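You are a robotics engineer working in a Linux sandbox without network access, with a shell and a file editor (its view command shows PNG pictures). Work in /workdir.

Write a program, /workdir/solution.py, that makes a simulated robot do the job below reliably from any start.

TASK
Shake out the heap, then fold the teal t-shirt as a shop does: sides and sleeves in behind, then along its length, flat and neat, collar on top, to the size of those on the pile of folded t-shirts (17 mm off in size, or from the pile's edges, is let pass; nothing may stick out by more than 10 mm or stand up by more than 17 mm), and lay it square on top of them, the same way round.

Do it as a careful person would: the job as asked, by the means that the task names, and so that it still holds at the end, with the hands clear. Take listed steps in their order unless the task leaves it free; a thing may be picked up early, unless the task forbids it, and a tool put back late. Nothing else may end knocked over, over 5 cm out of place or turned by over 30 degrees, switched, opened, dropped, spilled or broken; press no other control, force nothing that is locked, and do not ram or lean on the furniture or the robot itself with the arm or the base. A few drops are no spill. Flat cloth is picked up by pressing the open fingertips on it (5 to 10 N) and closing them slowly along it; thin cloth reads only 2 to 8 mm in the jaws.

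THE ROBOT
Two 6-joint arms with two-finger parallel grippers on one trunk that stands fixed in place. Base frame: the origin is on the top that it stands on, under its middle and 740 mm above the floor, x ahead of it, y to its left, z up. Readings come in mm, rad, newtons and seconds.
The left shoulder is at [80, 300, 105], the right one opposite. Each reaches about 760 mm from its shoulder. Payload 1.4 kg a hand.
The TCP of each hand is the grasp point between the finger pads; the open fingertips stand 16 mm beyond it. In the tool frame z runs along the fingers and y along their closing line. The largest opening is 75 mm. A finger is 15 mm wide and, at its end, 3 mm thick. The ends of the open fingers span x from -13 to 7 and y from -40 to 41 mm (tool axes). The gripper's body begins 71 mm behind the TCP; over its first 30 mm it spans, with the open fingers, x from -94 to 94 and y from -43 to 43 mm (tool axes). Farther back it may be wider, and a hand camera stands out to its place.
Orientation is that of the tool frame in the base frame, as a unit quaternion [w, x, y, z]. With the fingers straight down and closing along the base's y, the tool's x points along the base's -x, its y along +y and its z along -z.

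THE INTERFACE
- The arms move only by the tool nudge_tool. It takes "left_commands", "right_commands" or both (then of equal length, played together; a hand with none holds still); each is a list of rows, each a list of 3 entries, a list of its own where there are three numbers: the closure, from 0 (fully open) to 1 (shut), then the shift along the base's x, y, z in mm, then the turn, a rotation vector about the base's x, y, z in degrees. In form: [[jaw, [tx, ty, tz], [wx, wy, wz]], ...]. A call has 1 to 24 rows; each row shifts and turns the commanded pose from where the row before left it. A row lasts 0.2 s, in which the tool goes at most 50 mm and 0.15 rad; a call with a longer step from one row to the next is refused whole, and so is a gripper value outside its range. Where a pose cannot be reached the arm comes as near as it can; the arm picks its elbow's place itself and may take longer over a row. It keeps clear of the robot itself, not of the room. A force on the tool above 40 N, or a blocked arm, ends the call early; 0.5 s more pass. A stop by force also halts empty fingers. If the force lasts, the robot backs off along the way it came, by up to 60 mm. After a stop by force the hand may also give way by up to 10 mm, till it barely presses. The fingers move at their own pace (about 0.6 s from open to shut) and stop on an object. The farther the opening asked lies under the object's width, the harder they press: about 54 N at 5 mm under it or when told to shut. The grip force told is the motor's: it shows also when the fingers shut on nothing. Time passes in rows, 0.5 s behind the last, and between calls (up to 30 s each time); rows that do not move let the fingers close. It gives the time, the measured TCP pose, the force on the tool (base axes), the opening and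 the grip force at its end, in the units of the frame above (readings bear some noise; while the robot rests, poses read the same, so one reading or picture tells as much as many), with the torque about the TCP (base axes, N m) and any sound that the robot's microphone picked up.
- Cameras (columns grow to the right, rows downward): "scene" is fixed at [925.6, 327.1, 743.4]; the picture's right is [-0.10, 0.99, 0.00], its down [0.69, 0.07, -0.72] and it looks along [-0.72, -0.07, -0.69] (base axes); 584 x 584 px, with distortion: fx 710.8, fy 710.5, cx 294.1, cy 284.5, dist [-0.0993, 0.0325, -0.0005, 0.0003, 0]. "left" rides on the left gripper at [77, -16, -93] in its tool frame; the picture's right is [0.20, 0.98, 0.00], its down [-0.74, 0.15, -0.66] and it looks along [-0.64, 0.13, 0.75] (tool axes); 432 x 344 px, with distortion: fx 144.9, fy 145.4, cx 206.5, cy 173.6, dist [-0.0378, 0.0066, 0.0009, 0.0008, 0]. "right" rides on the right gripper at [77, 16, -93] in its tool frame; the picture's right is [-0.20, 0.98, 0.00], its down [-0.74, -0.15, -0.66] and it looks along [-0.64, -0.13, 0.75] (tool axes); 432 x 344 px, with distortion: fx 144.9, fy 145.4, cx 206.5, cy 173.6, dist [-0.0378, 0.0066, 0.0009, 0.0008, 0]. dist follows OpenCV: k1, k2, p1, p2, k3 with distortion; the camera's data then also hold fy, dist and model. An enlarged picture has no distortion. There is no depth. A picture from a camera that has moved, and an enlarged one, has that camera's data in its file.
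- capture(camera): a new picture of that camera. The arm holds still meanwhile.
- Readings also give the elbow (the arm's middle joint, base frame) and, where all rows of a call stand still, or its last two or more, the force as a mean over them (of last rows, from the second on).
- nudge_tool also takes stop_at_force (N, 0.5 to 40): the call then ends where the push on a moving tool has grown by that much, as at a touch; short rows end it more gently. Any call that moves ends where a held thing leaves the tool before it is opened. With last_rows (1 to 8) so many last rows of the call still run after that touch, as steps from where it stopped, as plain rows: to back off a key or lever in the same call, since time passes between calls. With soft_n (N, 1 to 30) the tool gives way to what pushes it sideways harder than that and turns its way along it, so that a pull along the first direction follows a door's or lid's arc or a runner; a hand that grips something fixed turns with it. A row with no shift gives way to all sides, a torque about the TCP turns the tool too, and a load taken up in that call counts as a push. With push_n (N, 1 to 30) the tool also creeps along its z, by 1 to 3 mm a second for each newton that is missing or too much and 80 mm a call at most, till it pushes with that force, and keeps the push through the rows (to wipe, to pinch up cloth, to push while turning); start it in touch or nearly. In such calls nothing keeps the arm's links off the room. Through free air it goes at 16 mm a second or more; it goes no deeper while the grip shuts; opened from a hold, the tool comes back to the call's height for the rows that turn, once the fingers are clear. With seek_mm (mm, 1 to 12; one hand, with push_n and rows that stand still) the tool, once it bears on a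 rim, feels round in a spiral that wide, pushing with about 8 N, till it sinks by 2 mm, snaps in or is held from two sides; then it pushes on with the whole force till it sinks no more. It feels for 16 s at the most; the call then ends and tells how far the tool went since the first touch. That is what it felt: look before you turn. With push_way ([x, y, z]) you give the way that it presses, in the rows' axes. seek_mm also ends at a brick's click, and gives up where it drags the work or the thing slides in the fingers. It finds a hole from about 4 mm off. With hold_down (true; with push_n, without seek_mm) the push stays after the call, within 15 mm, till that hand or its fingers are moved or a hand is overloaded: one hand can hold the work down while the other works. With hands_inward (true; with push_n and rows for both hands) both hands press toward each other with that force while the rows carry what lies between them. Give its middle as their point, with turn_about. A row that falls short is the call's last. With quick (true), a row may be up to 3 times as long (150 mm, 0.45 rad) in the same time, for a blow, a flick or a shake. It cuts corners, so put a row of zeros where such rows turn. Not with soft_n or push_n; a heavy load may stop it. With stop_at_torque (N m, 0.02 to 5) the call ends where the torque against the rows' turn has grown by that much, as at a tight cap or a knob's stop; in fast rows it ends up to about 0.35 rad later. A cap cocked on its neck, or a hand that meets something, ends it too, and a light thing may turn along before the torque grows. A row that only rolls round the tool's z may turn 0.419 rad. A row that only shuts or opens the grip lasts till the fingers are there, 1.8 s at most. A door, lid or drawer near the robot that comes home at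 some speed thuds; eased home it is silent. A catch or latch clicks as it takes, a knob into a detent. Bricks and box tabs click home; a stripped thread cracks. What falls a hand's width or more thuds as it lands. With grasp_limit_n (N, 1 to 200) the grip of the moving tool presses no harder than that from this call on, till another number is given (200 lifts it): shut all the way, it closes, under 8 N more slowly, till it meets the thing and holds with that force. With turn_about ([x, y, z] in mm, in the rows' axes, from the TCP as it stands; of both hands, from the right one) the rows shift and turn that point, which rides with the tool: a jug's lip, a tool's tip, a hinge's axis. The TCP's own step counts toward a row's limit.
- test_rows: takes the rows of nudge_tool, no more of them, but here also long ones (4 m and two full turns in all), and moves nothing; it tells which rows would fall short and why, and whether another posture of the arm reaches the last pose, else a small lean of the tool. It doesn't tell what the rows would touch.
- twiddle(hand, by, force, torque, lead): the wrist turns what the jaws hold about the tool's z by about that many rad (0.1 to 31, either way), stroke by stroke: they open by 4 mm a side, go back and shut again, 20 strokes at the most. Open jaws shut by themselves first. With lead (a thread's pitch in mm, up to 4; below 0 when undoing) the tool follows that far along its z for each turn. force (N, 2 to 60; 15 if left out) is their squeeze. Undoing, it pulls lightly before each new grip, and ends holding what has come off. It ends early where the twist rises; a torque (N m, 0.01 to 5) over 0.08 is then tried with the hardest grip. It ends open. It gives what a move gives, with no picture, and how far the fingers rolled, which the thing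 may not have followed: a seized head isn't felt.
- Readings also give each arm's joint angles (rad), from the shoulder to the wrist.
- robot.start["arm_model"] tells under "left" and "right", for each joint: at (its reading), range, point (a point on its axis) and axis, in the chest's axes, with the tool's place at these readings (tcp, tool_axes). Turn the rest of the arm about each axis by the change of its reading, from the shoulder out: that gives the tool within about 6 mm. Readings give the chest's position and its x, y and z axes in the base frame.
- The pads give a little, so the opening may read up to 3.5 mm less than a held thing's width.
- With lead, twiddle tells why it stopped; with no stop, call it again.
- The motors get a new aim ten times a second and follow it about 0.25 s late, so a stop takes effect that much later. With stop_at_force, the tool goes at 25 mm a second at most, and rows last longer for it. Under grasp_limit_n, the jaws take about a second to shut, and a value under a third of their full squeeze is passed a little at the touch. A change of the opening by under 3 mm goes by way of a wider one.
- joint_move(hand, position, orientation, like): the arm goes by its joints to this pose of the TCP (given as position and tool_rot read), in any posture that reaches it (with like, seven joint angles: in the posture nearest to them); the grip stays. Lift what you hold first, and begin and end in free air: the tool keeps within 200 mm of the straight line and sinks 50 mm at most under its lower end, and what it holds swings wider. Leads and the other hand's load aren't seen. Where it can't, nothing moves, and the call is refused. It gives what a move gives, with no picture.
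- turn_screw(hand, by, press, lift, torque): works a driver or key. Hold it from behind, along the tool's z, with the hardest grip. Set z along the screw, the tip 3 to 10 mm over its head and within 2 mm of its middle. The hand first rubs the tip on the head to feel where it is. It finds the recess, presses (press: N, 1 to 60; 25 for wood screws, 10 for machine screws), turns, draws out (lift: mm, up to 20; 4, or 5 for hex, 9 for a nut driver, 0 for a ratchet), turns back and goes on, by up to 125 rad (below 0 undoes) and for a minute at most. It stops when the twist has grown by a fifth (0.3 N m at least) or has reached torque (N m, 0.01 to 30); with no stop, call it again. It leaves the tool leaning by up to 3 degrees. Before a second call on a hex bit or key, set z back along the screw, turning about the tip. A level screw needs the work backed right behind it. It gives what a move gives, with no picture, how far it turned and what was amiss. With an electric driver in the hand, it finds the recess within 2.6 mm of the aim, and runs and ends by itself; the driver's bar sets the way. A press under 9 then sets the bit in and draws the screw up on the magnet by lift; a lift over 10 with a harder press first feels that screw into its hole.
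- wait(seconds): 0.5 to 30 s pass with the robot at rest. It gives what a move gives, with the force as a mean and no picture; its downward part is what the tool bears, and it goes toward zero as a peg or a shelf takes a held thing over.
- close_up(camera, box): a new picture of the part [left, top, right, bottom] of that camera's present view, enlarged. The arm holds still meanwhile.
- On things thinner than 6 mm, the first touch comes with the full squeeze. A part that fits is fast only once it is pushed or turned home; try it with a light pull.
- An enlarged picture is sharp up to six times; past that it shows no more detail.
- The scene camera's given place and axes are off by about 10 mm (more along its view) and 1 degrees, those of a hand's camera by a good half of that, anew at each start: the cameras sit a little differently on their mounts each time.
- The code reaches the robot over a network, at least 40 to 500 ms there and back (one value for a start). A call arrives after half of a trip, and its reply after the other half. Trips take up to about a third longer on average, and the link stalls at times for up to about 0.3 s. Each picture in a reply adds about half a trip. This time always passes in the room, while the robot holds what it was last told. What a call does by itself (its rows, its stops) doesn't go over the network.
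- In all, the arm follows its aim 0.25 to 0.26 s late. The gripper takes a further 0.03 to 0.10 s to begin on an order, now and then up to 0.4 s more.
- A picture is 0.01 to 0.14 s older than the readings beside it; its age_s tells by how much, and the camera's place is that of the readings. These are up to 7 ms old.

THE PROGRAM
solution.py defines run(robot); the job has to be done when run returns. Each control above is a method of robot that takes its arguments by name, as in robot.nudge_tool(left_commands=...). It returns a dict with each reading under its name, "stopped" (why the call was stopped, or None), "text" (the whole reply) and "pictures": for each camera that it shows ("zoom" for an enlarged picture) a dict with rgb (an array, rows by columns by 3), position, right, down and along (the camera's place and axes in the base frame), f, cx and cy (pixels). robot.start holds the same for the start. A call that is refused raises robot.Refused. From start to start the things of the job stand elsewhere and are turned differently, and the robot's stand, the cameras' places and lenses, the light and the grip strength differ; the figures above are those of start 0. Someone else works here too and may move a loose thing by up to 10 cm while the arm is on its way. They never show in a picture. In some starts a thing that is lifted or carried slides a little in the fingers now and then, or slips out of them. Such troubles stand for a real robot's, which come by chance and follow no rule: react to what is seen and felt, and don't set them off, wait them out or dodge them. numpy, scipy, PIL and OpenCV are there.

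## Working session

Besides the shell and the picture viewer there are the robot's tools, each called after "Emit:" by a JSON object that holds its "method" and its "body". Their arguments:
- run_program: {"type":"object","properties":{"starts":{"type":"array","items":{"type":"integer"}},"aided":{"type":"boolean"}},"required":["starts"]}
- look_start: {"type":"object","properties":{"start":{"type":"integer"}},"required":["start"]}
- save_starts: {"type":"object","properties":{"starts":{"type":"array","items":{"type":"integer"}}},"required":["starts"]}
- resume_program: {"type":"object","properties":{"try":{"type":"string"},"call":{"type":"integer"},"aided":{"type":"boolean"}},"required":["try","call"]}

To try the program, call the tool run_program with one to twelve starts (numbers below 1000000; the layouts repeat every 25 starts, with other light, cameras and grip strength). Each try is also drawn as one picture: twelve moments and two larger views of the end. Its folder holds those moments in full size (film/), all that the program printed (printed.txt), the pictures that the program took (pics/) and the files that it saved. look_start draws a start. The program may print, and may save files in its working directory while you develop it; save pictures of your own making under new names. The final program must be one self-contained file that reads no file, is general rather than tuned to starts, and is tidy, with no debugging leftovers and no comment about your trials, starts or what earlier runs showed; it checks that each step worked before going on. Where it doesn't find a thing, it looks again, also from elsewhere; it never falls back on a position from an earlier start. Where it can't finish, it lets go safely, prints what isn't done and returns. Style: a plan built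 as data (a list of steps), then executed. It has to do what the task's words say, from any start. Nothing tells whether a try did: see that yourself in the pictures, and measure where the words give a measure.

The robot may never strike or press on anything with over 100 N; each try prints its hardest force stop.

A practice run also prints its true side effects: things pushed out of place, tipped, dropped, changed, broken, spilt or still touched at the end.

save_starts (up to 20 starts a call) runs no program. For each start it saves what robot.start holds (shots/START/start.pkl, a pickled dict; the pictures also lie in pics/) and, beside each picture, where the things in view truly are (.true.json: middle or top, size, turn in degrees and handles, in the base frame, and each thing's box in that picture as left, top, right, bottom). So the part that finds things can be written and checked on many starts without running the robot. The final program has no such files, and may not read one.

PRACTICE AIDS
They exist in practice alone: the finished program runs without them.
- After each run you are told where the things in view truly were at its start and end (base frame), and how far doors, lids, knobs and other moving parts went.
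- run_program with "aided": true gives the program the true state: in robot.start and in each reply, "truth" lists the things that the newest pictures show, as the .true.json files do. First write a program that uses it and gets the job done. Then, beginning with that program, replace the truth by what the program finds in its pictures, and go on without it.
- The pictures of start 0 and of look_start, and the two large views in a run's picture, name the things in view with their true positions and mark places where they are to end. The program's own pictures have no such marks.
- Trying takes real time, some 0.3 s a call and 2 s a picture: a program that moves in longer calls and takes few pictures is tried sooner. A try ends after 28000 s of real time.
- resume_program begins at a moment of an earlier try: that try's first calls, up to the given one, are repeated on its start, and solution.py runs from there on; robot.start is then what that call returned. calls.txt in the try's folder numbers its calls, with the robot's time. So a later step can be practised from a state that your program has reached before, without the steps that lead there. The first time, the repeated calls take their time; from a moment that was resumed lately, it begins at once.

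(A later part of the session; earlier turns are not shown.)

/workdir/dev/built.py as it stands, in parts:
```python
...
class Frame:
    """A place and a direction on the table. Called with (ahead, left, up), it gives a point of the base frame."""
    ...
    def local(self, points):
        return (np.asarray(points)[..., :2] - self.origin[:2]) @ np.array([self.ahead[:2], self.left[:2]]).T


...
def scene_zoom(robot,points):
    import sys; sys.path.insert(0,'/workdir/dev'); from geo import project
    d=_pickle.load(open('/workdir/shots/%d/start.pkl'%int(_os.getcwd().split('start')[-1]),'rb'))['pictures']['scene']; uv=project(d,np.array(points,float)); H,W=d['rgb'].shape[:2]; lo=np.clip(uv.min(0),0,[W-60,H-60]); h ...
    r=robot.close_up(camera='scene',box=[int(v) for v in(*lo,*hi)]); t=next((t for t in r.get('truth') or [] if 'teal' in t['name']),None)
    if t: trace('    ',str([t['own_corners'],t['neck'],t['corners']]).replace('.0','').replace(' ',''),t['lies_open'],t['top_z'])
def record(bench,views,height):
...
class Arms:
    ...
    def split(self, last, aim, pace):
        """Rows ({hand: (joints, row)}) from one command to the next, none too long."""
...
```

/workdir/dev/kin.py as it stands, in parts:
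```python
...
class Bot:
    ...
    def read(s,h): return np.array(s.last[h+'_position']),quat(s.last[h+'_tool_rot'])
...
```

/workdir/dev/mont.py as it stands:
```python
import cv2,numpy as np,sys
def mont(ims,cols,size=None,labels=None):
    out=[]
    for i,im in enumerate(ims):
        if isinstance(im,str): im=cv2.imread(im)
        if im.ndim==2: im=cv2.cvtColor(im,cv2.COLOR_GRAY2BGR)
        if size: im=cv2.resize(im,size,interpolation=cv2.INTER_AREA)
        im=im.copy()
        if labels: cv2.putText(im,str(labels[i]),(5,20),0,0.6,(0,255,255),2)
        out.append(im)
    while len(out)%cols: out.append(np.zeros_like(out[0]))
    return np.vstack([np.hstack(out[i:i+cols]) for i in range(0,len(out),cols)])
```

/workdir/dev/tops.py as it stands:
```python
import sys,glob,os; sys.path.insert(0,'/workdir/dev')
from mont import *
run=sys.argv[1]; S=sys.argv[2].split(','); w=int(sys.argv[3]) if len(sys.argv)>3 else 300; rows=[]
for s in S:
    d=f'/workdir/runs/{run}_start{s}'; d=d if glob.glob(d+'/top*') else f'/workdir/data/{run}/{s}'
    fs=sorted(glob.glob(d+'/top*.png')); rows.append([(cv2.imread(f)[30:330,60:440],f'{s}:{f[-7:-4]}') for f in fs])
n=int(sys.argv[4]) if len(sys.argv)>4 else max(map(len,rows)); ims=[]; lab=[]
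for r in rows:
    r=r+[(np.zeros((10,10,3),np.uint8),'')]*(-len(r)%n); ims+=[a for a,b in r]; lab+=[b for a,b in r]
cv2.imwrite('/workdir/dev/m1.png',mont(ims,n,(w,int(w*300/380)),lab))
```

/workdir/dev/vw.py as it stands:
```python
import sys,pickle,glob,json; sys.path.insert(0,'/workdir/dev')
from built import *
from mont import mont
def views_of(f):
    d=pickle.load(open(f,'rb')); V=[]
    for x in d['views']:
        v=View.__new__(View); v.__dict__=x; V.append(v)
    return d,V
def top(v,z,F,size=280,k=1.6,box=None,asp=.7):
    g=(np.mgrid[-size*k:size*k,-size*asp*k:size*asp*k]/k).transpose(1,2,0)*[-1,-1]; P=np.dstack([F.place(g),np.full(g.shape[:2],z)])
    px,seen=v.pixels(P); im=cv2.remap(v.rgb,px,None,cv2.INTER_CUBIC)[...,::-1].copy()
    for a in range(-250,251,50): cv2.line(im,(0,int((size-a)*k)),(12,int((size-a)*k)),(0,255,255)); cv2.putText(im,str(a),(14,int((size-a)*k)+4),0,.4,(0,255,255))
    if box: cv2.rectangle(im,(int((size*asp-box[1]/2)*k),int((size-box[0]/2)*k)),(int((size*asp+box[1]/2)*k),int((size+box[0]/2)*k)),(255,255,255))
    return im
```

View /workdir/dev/m1.png

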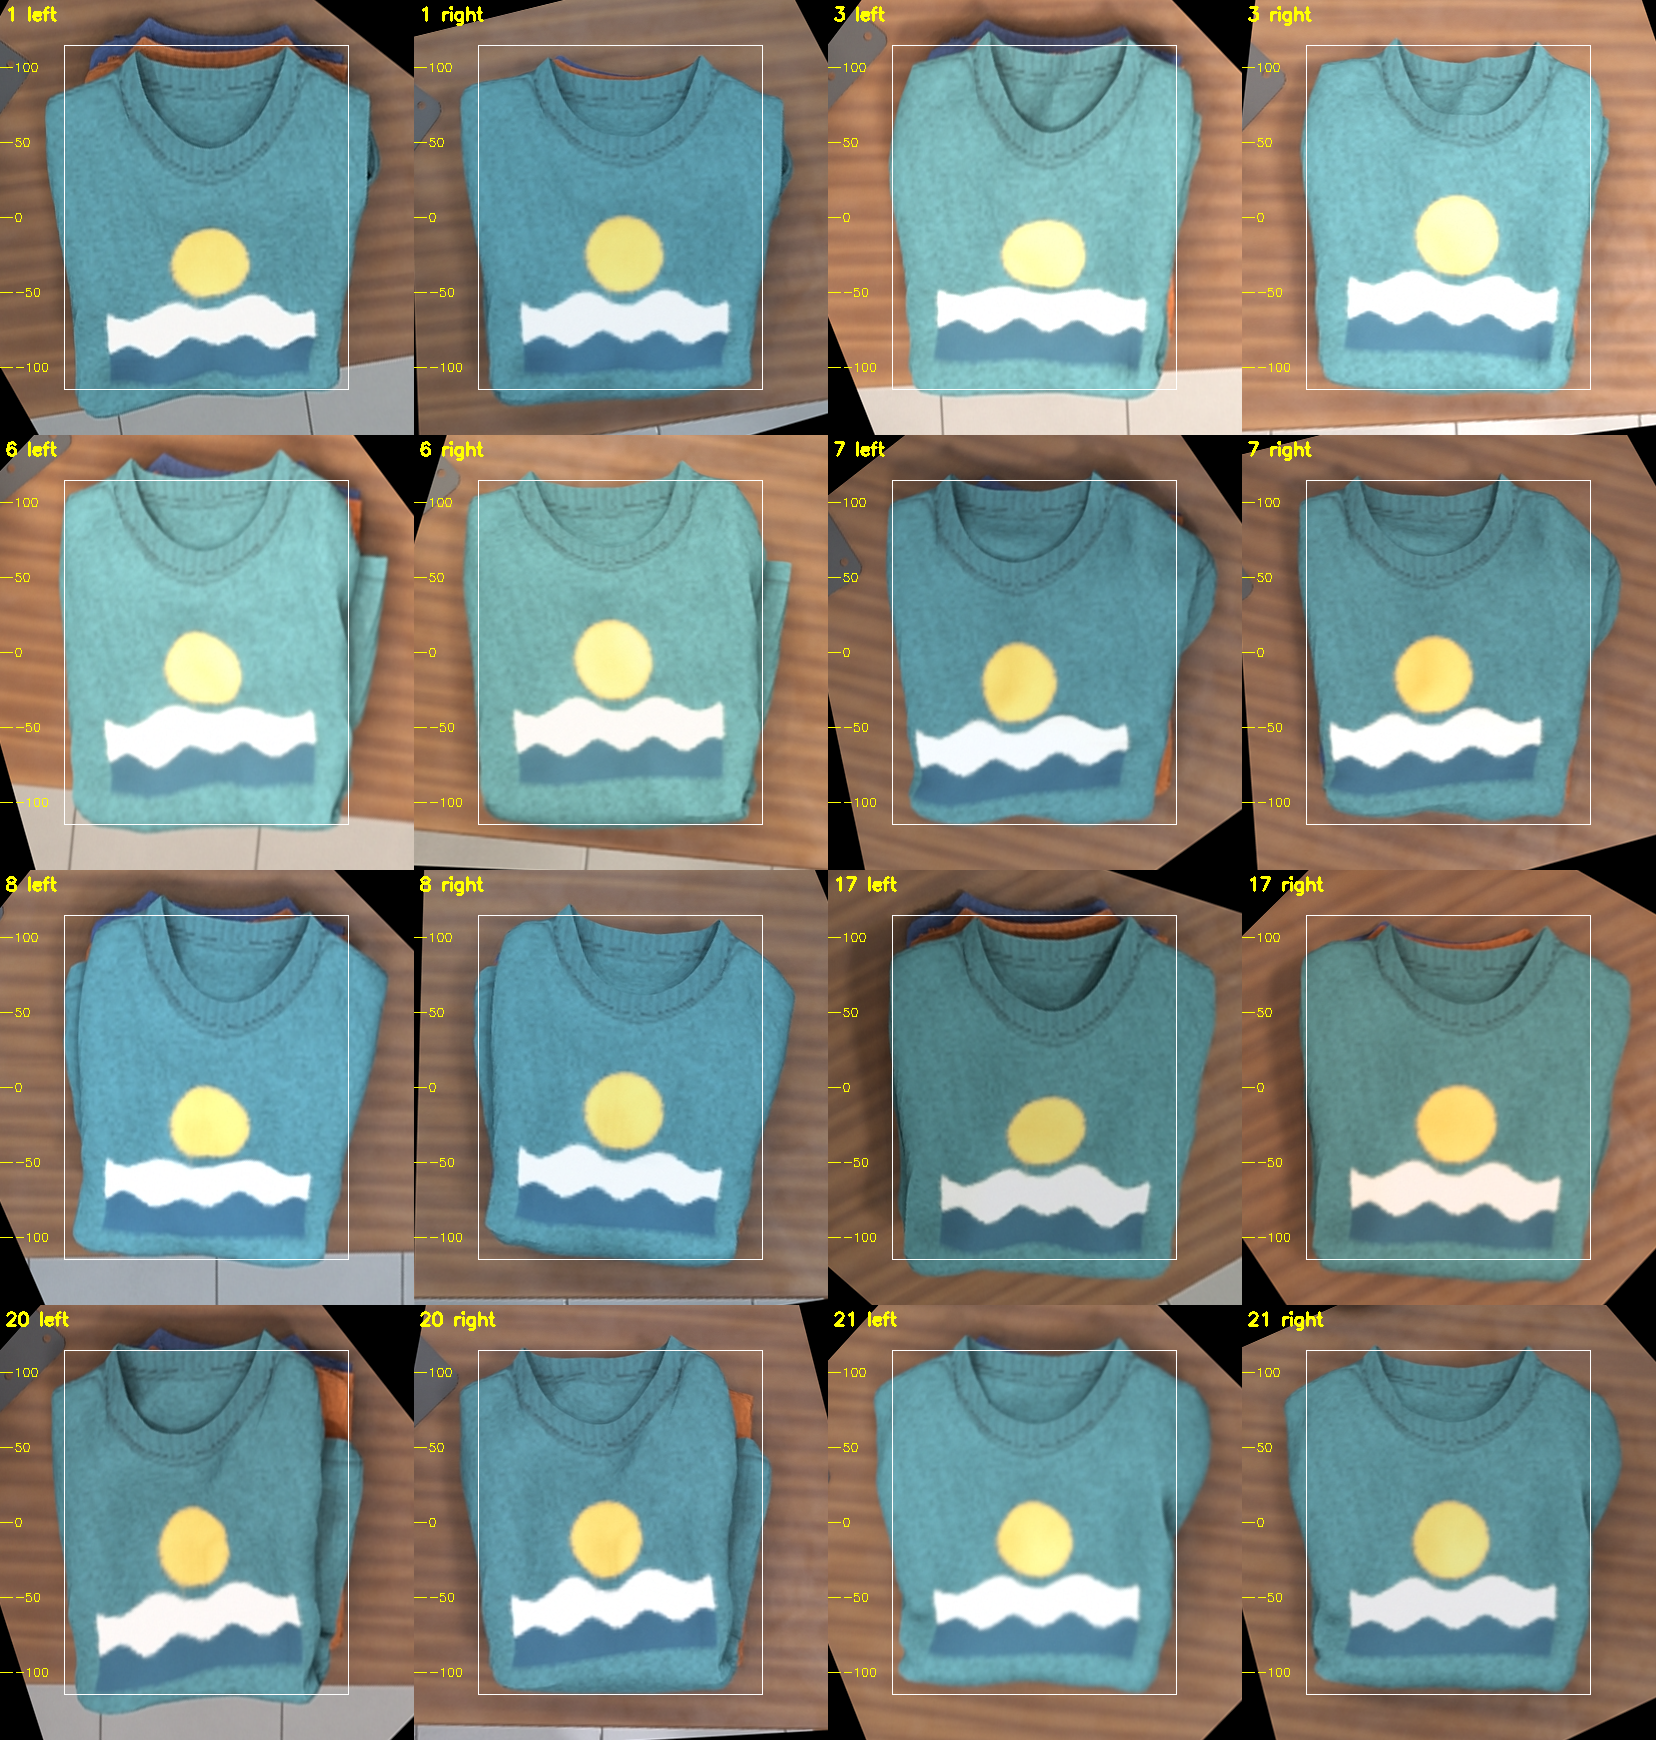

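```bash
cd /workdir/dev; cat > /tmp/strip.py <<'E'
import sys,re; sys.path.insert(0,'/workdir/dev')
from vw import *
run=sys.argv[1]; ims=[]; lab=[]
for s in sys.argv[2].split(','):
    L=open(f'/workdir/data/{run}/{s}/log.txt').read()
    if 'OP fold it along' not in L: continue
    L=L[:L.index('OP fold it along')]; k=re.findall(r'SEEN k(\d+)',L)[-1]; m=re.findall(r'sides\? (-?\d+),(-?\d+) (-?\d+)',L)[-1]
    d,V_=views_of(f'/workdir/data/{run}/{s}/k{k}_cloth.pkl'); t=d['truth']; S=Frame((int(m[0]),int(m[1])),int(m[2])); F=Frame(S(-215),S.angle)
    im=top(V_[int(sys.argv[3])],10,F,240,1.6,(430,180),.55)
    for i,p in enumerate(t['own_corners']):
        a,b=F.local(np.array(p)); cv2.circle(im,(int((132-b)*1.6),int((240-a)*1.6)),4,(0,0,255),-1)
    ims.append(im); lab.append(f"{s} z{t['top_z']:.0f}")
cv2.imwrite('/workdir/dev/m1.png',mont(ims,4,None,lab))
E
python /tmp/strip.py 052 1,3,6,7,8,17,20,21 0; sed -n '/OP fold the second/,$p' /workdir/data/052/17/log.txt | cut -c1-230
```

```text
OP fold the second side in behind min 17
  stance 79 ['l yaw -52 tilt 5 lean 0', 'r yaw 143 tilt -32 lean 0']
  pinch.travel t=234.0 r15 | l 336,229,228 e -3,-3,7 F 0,0,1 op 38.2 | r 471,-131,235 e -8,-3,-2 F -3,-3,-3 op 37.9 gap 209  
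  pinch.travel t=238.1 r4 | l 316,268,132 e 2,-3,0 F 0,1,1 op 38.2 | r 577,-52,136 e 0,3,4 F -2,-3,-1 op 37.9 gap 115  
  fold_second_side.pinch t=239.9 r4 | l 329,250,34 e -1,-2,0 F 0,1,1 op 38.2 | r 562,-37,33 e 0,-1,-1 F 0,1,1 op 37.9 gap 80  
  pinch.press t=242.4 r16 | l 330,250,1 e 0,-2,0 F 1,0,11 op 37.0 | r 558,-33,-7 e -4,3,-11 F 3,4,7 op 37.0 gap 82  
  pinch.shut t=244.0 r20 | l 329,250,1 e 0,-2,0 F 0,-1,11 op 3.2 | r 559,-33,-6 e -3,3,-10 F -3,-2,4 op 2.8 gap 82  
  pinch.shut t=244.8 r10 | l 329,250,1 e 0,-2,0 F -1,-1,12 op 3.2 | r 559,-34,-6 e -3,2,-10 F -2,-1,2 op 2.8 gap 82  
  carry.carry t=247.8 r29 | l 216,167,141 e 1,-4,1 F 0,-1,-2 op 3.2 | r 447,-132,147 e -1,3,-3 F 2,3,1 op 2.8 gap 76  
     gl010 [[[472,-136,7],[483,-141,120],[300,119,15],[360,181,2]],[197,177,81]] 0.31 173.0
  carry.carry t=251.5 r33 | l 326,254,9 e 1,-4,1 F 0,-1,2 op 3.2 | r 565,-37,11 e -1,5,3 F -5,-3,-1 op 2.8 gap 93  
  release.grip t=252.4 r8 | l 327,254,7 e 2,-3,-1 F 0,-1,0 op 37.2 | r 569,-38,13 e 3,4,5 F -4,-3,-1 op 37.9 gap 95  
  fold_second_side.release t=253.7 r9 | l 331,254,89 e 6,-3,1 F 0,0,0 op 37.2 | r 563,-45,80 e -3,-3,-8 F 0,-1,0 op 37.9 gap 105  
  overlook.travel t=259.5 r7 | l 345,187,254 e 1,0,-10 F -1,-1,-2 op 0.0 | r 418,-112,261 e 5,4,-2 F 2,2,2 op 0.0 gap 191  
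  overlook.travel t=263.6 r4 | l 337,176,412 e -4,0,2 F 0,0,-2 op 0.0 | r 309,-128,411 e -4,-3,2 F 0,2,1 op 0.0 gap 208  
SEEN k011 area 74812 mid 391,65 print 352,121 ('[[[478,-129,8],[587,-54,2],[320,123,10],[360,181,1]],[273,235,2]]', 0.51, 33.0)
  sides? 253,241 128 3,4,4,4,6,6,6,6,6,5,2,0,4,3,5,5,5,4,5,6,7,11,-1,3,1,2,-3,-2 -430,2 -155,-5
OP fold it along its length onto the pile min 20
  overlook.travel t=268.0 r8 | l 252,58,410 e 0,-2,1 F -1,1,-2 op 0.0 | r 329,-146,405 e 2,2,-5 F 1,2,2 op 0.0 gap 156  
  stance 118 ['l yaw 43 tilt -19 lean -0', 'r yaw 38 tilt 27 lean -0']
  pinch.travel t=278.1 r17 | l 454,94,165 e -10,-23,33 F -4,2,-3 op 75.1 | r 290,-13,209 e -31,-18,76 F 0,1,1 op 74.8 gap 55  
  pinch.travel t=279.2 r2 | l 470,111,133 e 6,-6,1 F -4,2,-2 op 75.1 | r 315,2,130 e -7,-2,-4 F 0,0,0 op 74.8 gap 27  
  fold_onto_pile.pinch t=281.4 r4 | l 442,104,32 e -3,3,-3 F -4,1,0 op 75.1 | r 337,15,33 e -4,-4,-2 F -2,-2,-1 op 74.8 gap 31  
  pinch.press t=283.4 r11 | l 447,102,2 e 2,1,-1 F -4,1,8 op 75.0 | r 339,18,0 e -2,-2,-5 F 0,-1,7 op 74.8 gap 30  
  pinch.shut t=286.4 r32 | l 441,104,2 e -4,4,-1 F 1,0,8 op 6.8 | r 337,18,0 e -4,-2,-4 F 0,-1,6 op 7.2 gap 30  
  pinch.shut t=287.2 r8 | l 441,104,2 e -4,4,-1 F 1,1,8 op 6.8 | r 337,18,0 e -4,-2,-4 F -2,-1,6 op 7.2 gap 30  
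  carry.carry t=291.2 r54 | l 440,102,263 e -7,0,-4 F 0,0,-1 op 6.5 | r 341,20,270 e 2,2,3 F 2,1,-1 op 7.1 gap 26  
     [[[361,29,102],[463,79,94],[380,55,144],[421,24,144]],[369,71,76],[[492,48,110],[440,125,89],[289,53,99],[349,-23,109]]] 0.12 306.0
  carry.carry t=294.5 r35 | l 263,20,264 e -2,-6,0 F 2,-2,2 op 6.5 | r 135,-18,264 e 0,-2,0 F 1,0,2 op 7.1 gap 28  
     gl013 [[[161,-11,89],[293,6,92],[193,9,133],[221,-28,134]],[197,23,70]] 0.13 292.0
  carry.carry t=300.3 r70 | l 327,-179,64 e -3,-2,4 F -3,5,0 op 6.5 | r 199,-214,59 e -2,4,-1 F 0,1,1 op 6.9 gap 26  
    ['l yaw 39 tilt -18 lean -11', 'r yaw 5 tilt 28 lean -20']
     gl014 [[[176,-66,49],[312,-53,45],[225,-79,64],[241,-98,52]],[225,-16,43]] 0.29 89.0
  release.grip t=301.4 r17 | l 329,-183,66 e -1,-6,6 F -3,4,0 op 37.3 | r 198,-219,59 e -2,0,-1 F 0,0,2 op 37.1 gap 29  
  fold_onto_pile.release t=303.7 r28 | l 343,-224,146 e -1,-4,-2 F 2,-3,2 op 37.3 | r 212,-259,149 e -2,2,1 F -1,-1,0 op 37.1 gap 31  
  overlook.travel t=309.1 r5 | l 244,60,412 e -7,0,3 F 0,-1,1 op 0.2 | r 241,-201,205 e -2,-3,-3 F -1,0,-2 op 0.0 gap 177  
  overlook.travel t=312.3 r3 | l 244,60,412 e -7,0,3 F 0,0,2 op 0.2 | r 328,-149,407 e 2,-2,-2 F 0,0,-2 op 0.0 gap 160  
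SEEN k015 area 43572 mid 251,-131 print 265,-173 ('[[[176,-71,51],[313,-59,47],[225,-89,64],[241,-98,53]],[225,-32,43]]', 0.3, 77.0)
RESULT back,right,front,left 16,31,-4,9 pile 222 177 22
     [[[176,-71,51],[313,-59,47],[225,-89,64],[241,-98,53]],[225,-32,43],[[349,-224,53],[331,-19,52],[125,-69,56],[193,-259,55]]] 0.3 77.0
END min 25
```

View /workdir/dev/m1.png

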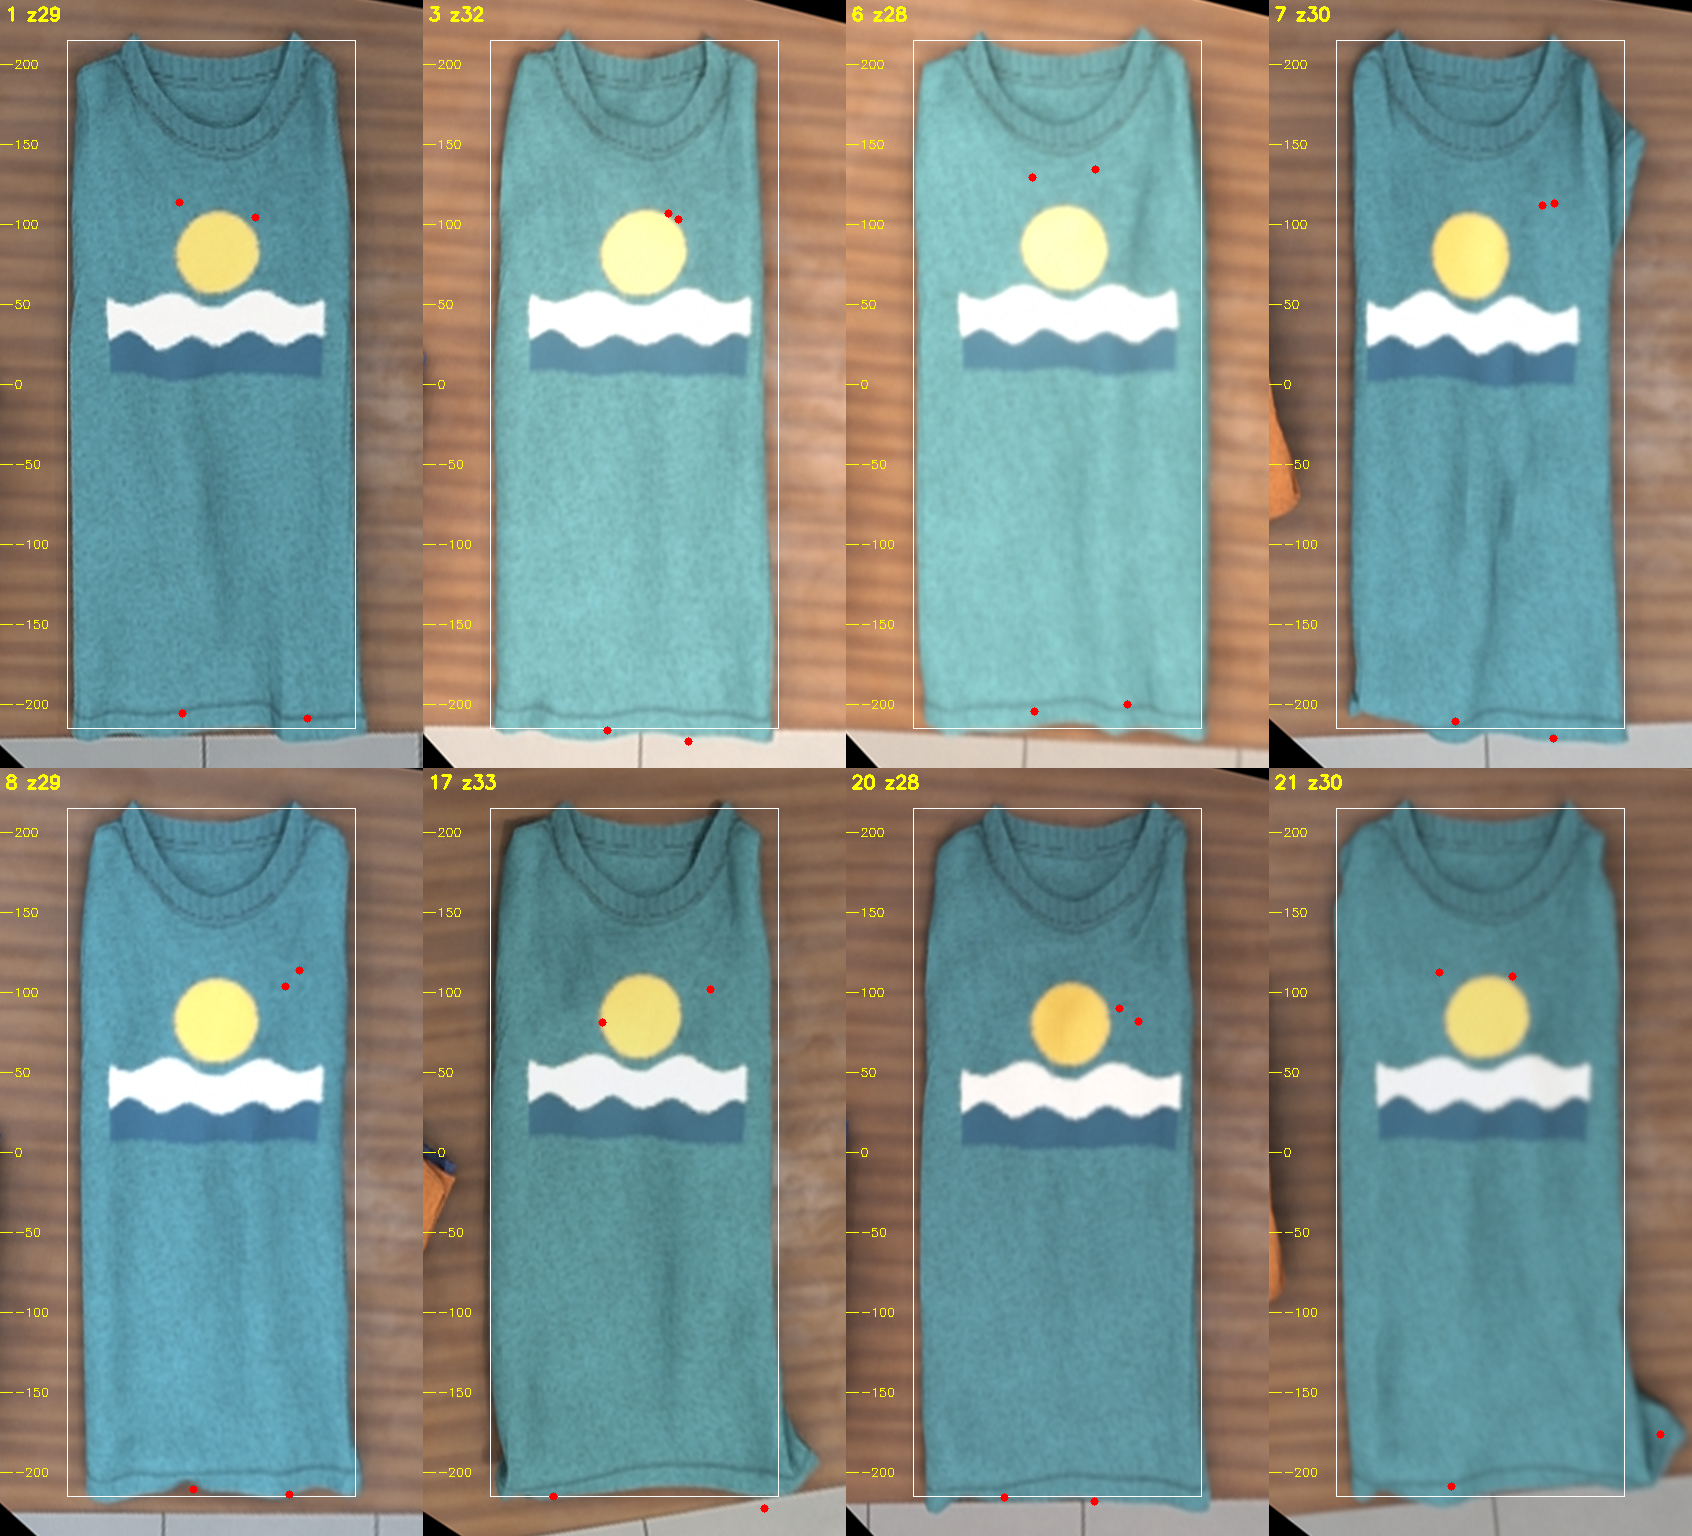

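```bash
cd /workdir/dev; python tops.py 052 3,4,10,12,24 205 9; for s in 3 4 10 12; do echo == $s; grep -E "OP|SEEN|TROUBLE| gl0" /workdir/data/052/$s/log.txt | sed 's/mid.*print//' | cut -c1-170 | head -24; done
```

```text
== 3
SEEN k002 area 29868  None ('[[[430,198,1],[488,154,1],[455,42,1],[505,239,1]],[533,71,5]]', 0.2, 111.0)
OP string the heap out min 2
SEEN k003 area 37536  None ('[[[327,338,39],[392,312,6],[479,384,30],[288,321,1]],[357,263,4]]', 0.26, 67.0)
OP string the heap out min 7
SEEN k004 area 52000  None ('[[[355,152,32],[400,1,3],[347,69,7],[448,396,1]],[391,163,46]]', 0.36, 51.0)
OP shake it out by two corners min 11
     gl005 [[[437,80,190],[379,-105,337],[445,-1,58],[596,247,351]],[555,212,140]] 0.19 371.0
SEEN k006 area 85800  334,224 ('[[[299,144,2],[123,62,2],[418,21,6],[332,397,19]],[465,271,2]]', 0.59, 45.0)
OP string the heap out min 15
SEEN k007 area 57856  None ('[[[266,64,2],[382,131,27],[478,378,18],[366,68,27]],[446,217,4]]', 0.4, 40.0)
OP shake it out by two corners min 19
     gl008 [[[377,-104,351],[512,2,206],[582,255,364],[468,12,50]],[622,168,177]] 0.25 371.0
SEEN k009 area 97256  None ('[[[124,45,6],[356,113,15],[344,403,35],[451,21,2]],[493,270,2]]', 0.67, 43.0)
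OP shake it out by two corners min 23
     gl010 [[[438,-42,44],[588,227,44],[570,274,378],[400,-113,353]],[543,94,311]] 0.17 384.0
SEEN k011 area 103168  None ('[[[429,-34,5],[552,219,2],[295,433,17],[141,18,13]],[307,206,6]]', 0.72, 32.0)
OP lay it flat from its hem min 27
     gl012 [[[151,94,450],[265,300,471],[246,351,131],[123,66,150]],[162,212,69]] 0.19 493.0
SEEN k013 area 140424  352,139 ('[[[517,-120,5],[654,108,2],[390,292,1],[233,22,1]],[232,221,2]]', 0.92, 29.0)
OP fold the first side in behind min 30
     gl014 [[[641,-3,286],[656,29,127],[428,265,40],[390,219,208]],[353,311,288]] 0.16 368.0
SEEN k015 area 106156  308,50 ('[[[503,-144,2],[612,-28,9],[445,253,2],[299,106,1]],[207,152,2]]', 0.71, 26.0)
OP fold the second side in behind min 32
     gl016 [[[501,-146,2],[476,-175,97],[293,101,18],[302,107,1]],[158,106,79]] 0.29 158.0
== 4
SEEN k002 area 29456  None ('[[[430,198,1],[488,154,1],[455,42,1],[505,239,1]],[533,71,5]]', 0.2, 111.0)
OP string the heap out min 2
SEEN k003 area 44784  None ('[[[349,-36,8],[342,149,14],[460,389,11],[338,52,1]],[441,248,2]]', 0.31, 60.0)
OP shake it out by two corners min 7
     gl004 [[[358,-94,350],[509,79,153],[622,261,354],[456,21,67]],[605,184,201]] 0.18 375.0
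SEEN k005 area 76132  None ('[[[119,89,22],[423,145,11],[383,446,29],[432,42,2]],[468,300,2]]', 0.52, 41.0)
OP string the heap out min 12
SEEN k006 area 41604  None ('[[[523,356,13],[467,181,5],[375,112,1],[321,167,23]],[393,125,7]]', 0.29, 77.0)
OP shake it out by two corners min 16
     gl007 [[[625,298,353],[499,212,149],[404,-72,251],[529,117,107]],[433,-45,262]] 0.17 379.0
SEEN k008 area 81144  218,186 ('[[[365,437,2],[402,257,2],[218,29,1],[465,158,12]],[239,48,7]]', 0.55, 30.0)
OP string the heap out min 20
SEEN k009 area 53096  None ('[[[349,149,1],[372,120,20],[536,321,11],[444,184,1]],[516,337,2]]', 0.36, 52.0)
OP shake it out by two corners min 24
     gl010 [[[394,-70,255],[451,-50,271],[631,231,282],[533,107,85]],[613,254,278]] 0.19 381.0
SEEN k011 area 82112  None ('[[[223,31,8],[268,79,20],[426,375,14],[463,149,1]],[421,378,2]]', 0.55, 36.0)
OP string the heap out min 28
SEEN k012 area 52796  None ('[[[295,5,4],[382,55,25],[521,357,1],[367,158,1]],[483,331,2]]', 0.36, 48.0)
OP shake it out by two corners min 31
     gl013 [[[400,-92,350],[466,-24,278],[658,250,315],[528,109,112]],[615,246,300]] 0.26 375.0
SEEN k014 area 72232  None ('[[[155,56,3],[268,99,22],[431,397,3],[453,141,1]],[398,386,2]]', 0.49, 36.0)
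== 10
SEEN k002 area 30056  None ('[[[430,198,1],[488,154,1],[455,42,1],[505,239,1]],[533,71,5]]', 0.2, 111.0)
OP string the heap out min 2
SEEN k003 area 55772  398,238 ('[[[369,-10,2],[358,181,5],[461,414,6],[316,89,5]],[397,316,1]]', 0.38, 48.0)
OP shake it out by two corners min 7
     gl004 [[[373,-66,353],[479,104,140],[599,306,359],[421,62,73]],[573,240,182]] 0.2 374.0
SEEN k005 area 77768  None ('[[[98,90,7],[403,143,14],[343,456,16],[419,66,1]],[447,322,2]]', 0.53, 38.0)
OP string the heap out min 12
SEEN k006 area 42032  None ('[[[507,397,12],[365,236,47],[385,118,8],[307,197,12]],[361,92,10]]', 0.29, 53.0)
OP string the heap out min 16
SEEN k007 area 42124  None ('[[[371,239,2],[331,112,19],[424,290,48],[422,365,46]],[498,345,38]]', 0.29, 62.0)
OP string the heap out min 21
SEEN k008 area 46136  None ('[[[390,369,36],[517,444,15],[421,181,36],[348,214,1]],[364,181,3]]', 0.32, 52.0)
OP shake it out by two corners min 26
     gl009 [[[451,223,254],[587,336,380],[503,153,109],[401,-44,262]],[426,-21,276]] 0.23 380.0
SEEN k010 area 67500  None ('[[[301,339,3],[337,481,20],[447,178,7],[183,53,2]],[220,88,2]]', 0.47, 43.0)
== 12
SEEN k002 area 29312  None ('[[[430,198,1],[488,154,1],[455,42,1],[505,239,1]],[533,71,5]]', 0.2, 111.0)
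OP string the heap out min 2
SEEN k003 area 50272  None ('[[[377,11,2],[372,207,4],[414,445,8],[384,141,1]],[387,372,2]]', 0.37, 49.0)
OP shake it out by two corners min 7
     gl004 [[[384,-72,343],[485,79,173],[592,300,367],[461,42,82]],[576,238,202]] 0.19 386.0
SEEN k005 area 76880  None ('[[[127,65,4],[377,137,11],[339,448,14],[422,67,2]],[434,326,2]]', 0.54, 42.0)
OP string the heap out min 11
SEEN k006 area 47288  None ('[[[476,475,2],[429,298,1],[406,183,1],[427,240,51]],[311,133,25]]', 0.34, 54.0)
OP string the heap out min 16
SEEN k007 area 45560  None ('[[[434,188,2],[343,159,2],[460,305,14],[403,274,21]],[450,504,2]]', 0.33, 50.0)
OP shake it out by two corners min 19
     gl008 [[[434,-21,94],[398,-67,345],[554,148,269],[596,234,67]],[604,311,311]] 0.19 372.0
SEEN k009 area 108748  None ('[[[368,20,2],[107,101,4],[355,270,13],[562,287,12]],[367,458,2]]', 0.75, 29.0)
OP lay it flat from its hem min 24
TROUBLE stopped in row 7 (right hand): the arm was blocked; the commanded pose is now the measured one
     gl010 [[[375,24,2],[107,101,4],[355,270,13],[562,287,12]],[367,458,2]] 0.74 29.0
SEEN k011 area 108680  None ('[[[375,24,2],[107,101,4],[355,270,13],[562,287,12]],[367,458,2]]', 0.74, 29.0)
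OP lay it flat from its hem min 26
TROUBLE stopped in row 7 (right hand): the arm was blocked; the commanded pose is now the measured one
     gl012 [[[379,27,2],[109,100,4],[355,270,13],[562,287,12]],[367,458,2]] 0.74 29.0
SEEN k013 area 102412  None ('[[[388,39,2],[110,100,3],[355,270,13],[554,281,11]],[367,459,2]]', 0.7, 33.0)
OP lay it flat from its hem min 28
     gl014 [[[164,182,448],[269,349,430],[247,373,156],[171,160,101]],[305,329,81]] 0.18 482.0
SEEN k015 area 100776  376,185 ('[[[535,-23,11],[609,159,13],[386,299,13],[253,96,4]],[329,281,2]]', 0.69, 40.0)
```

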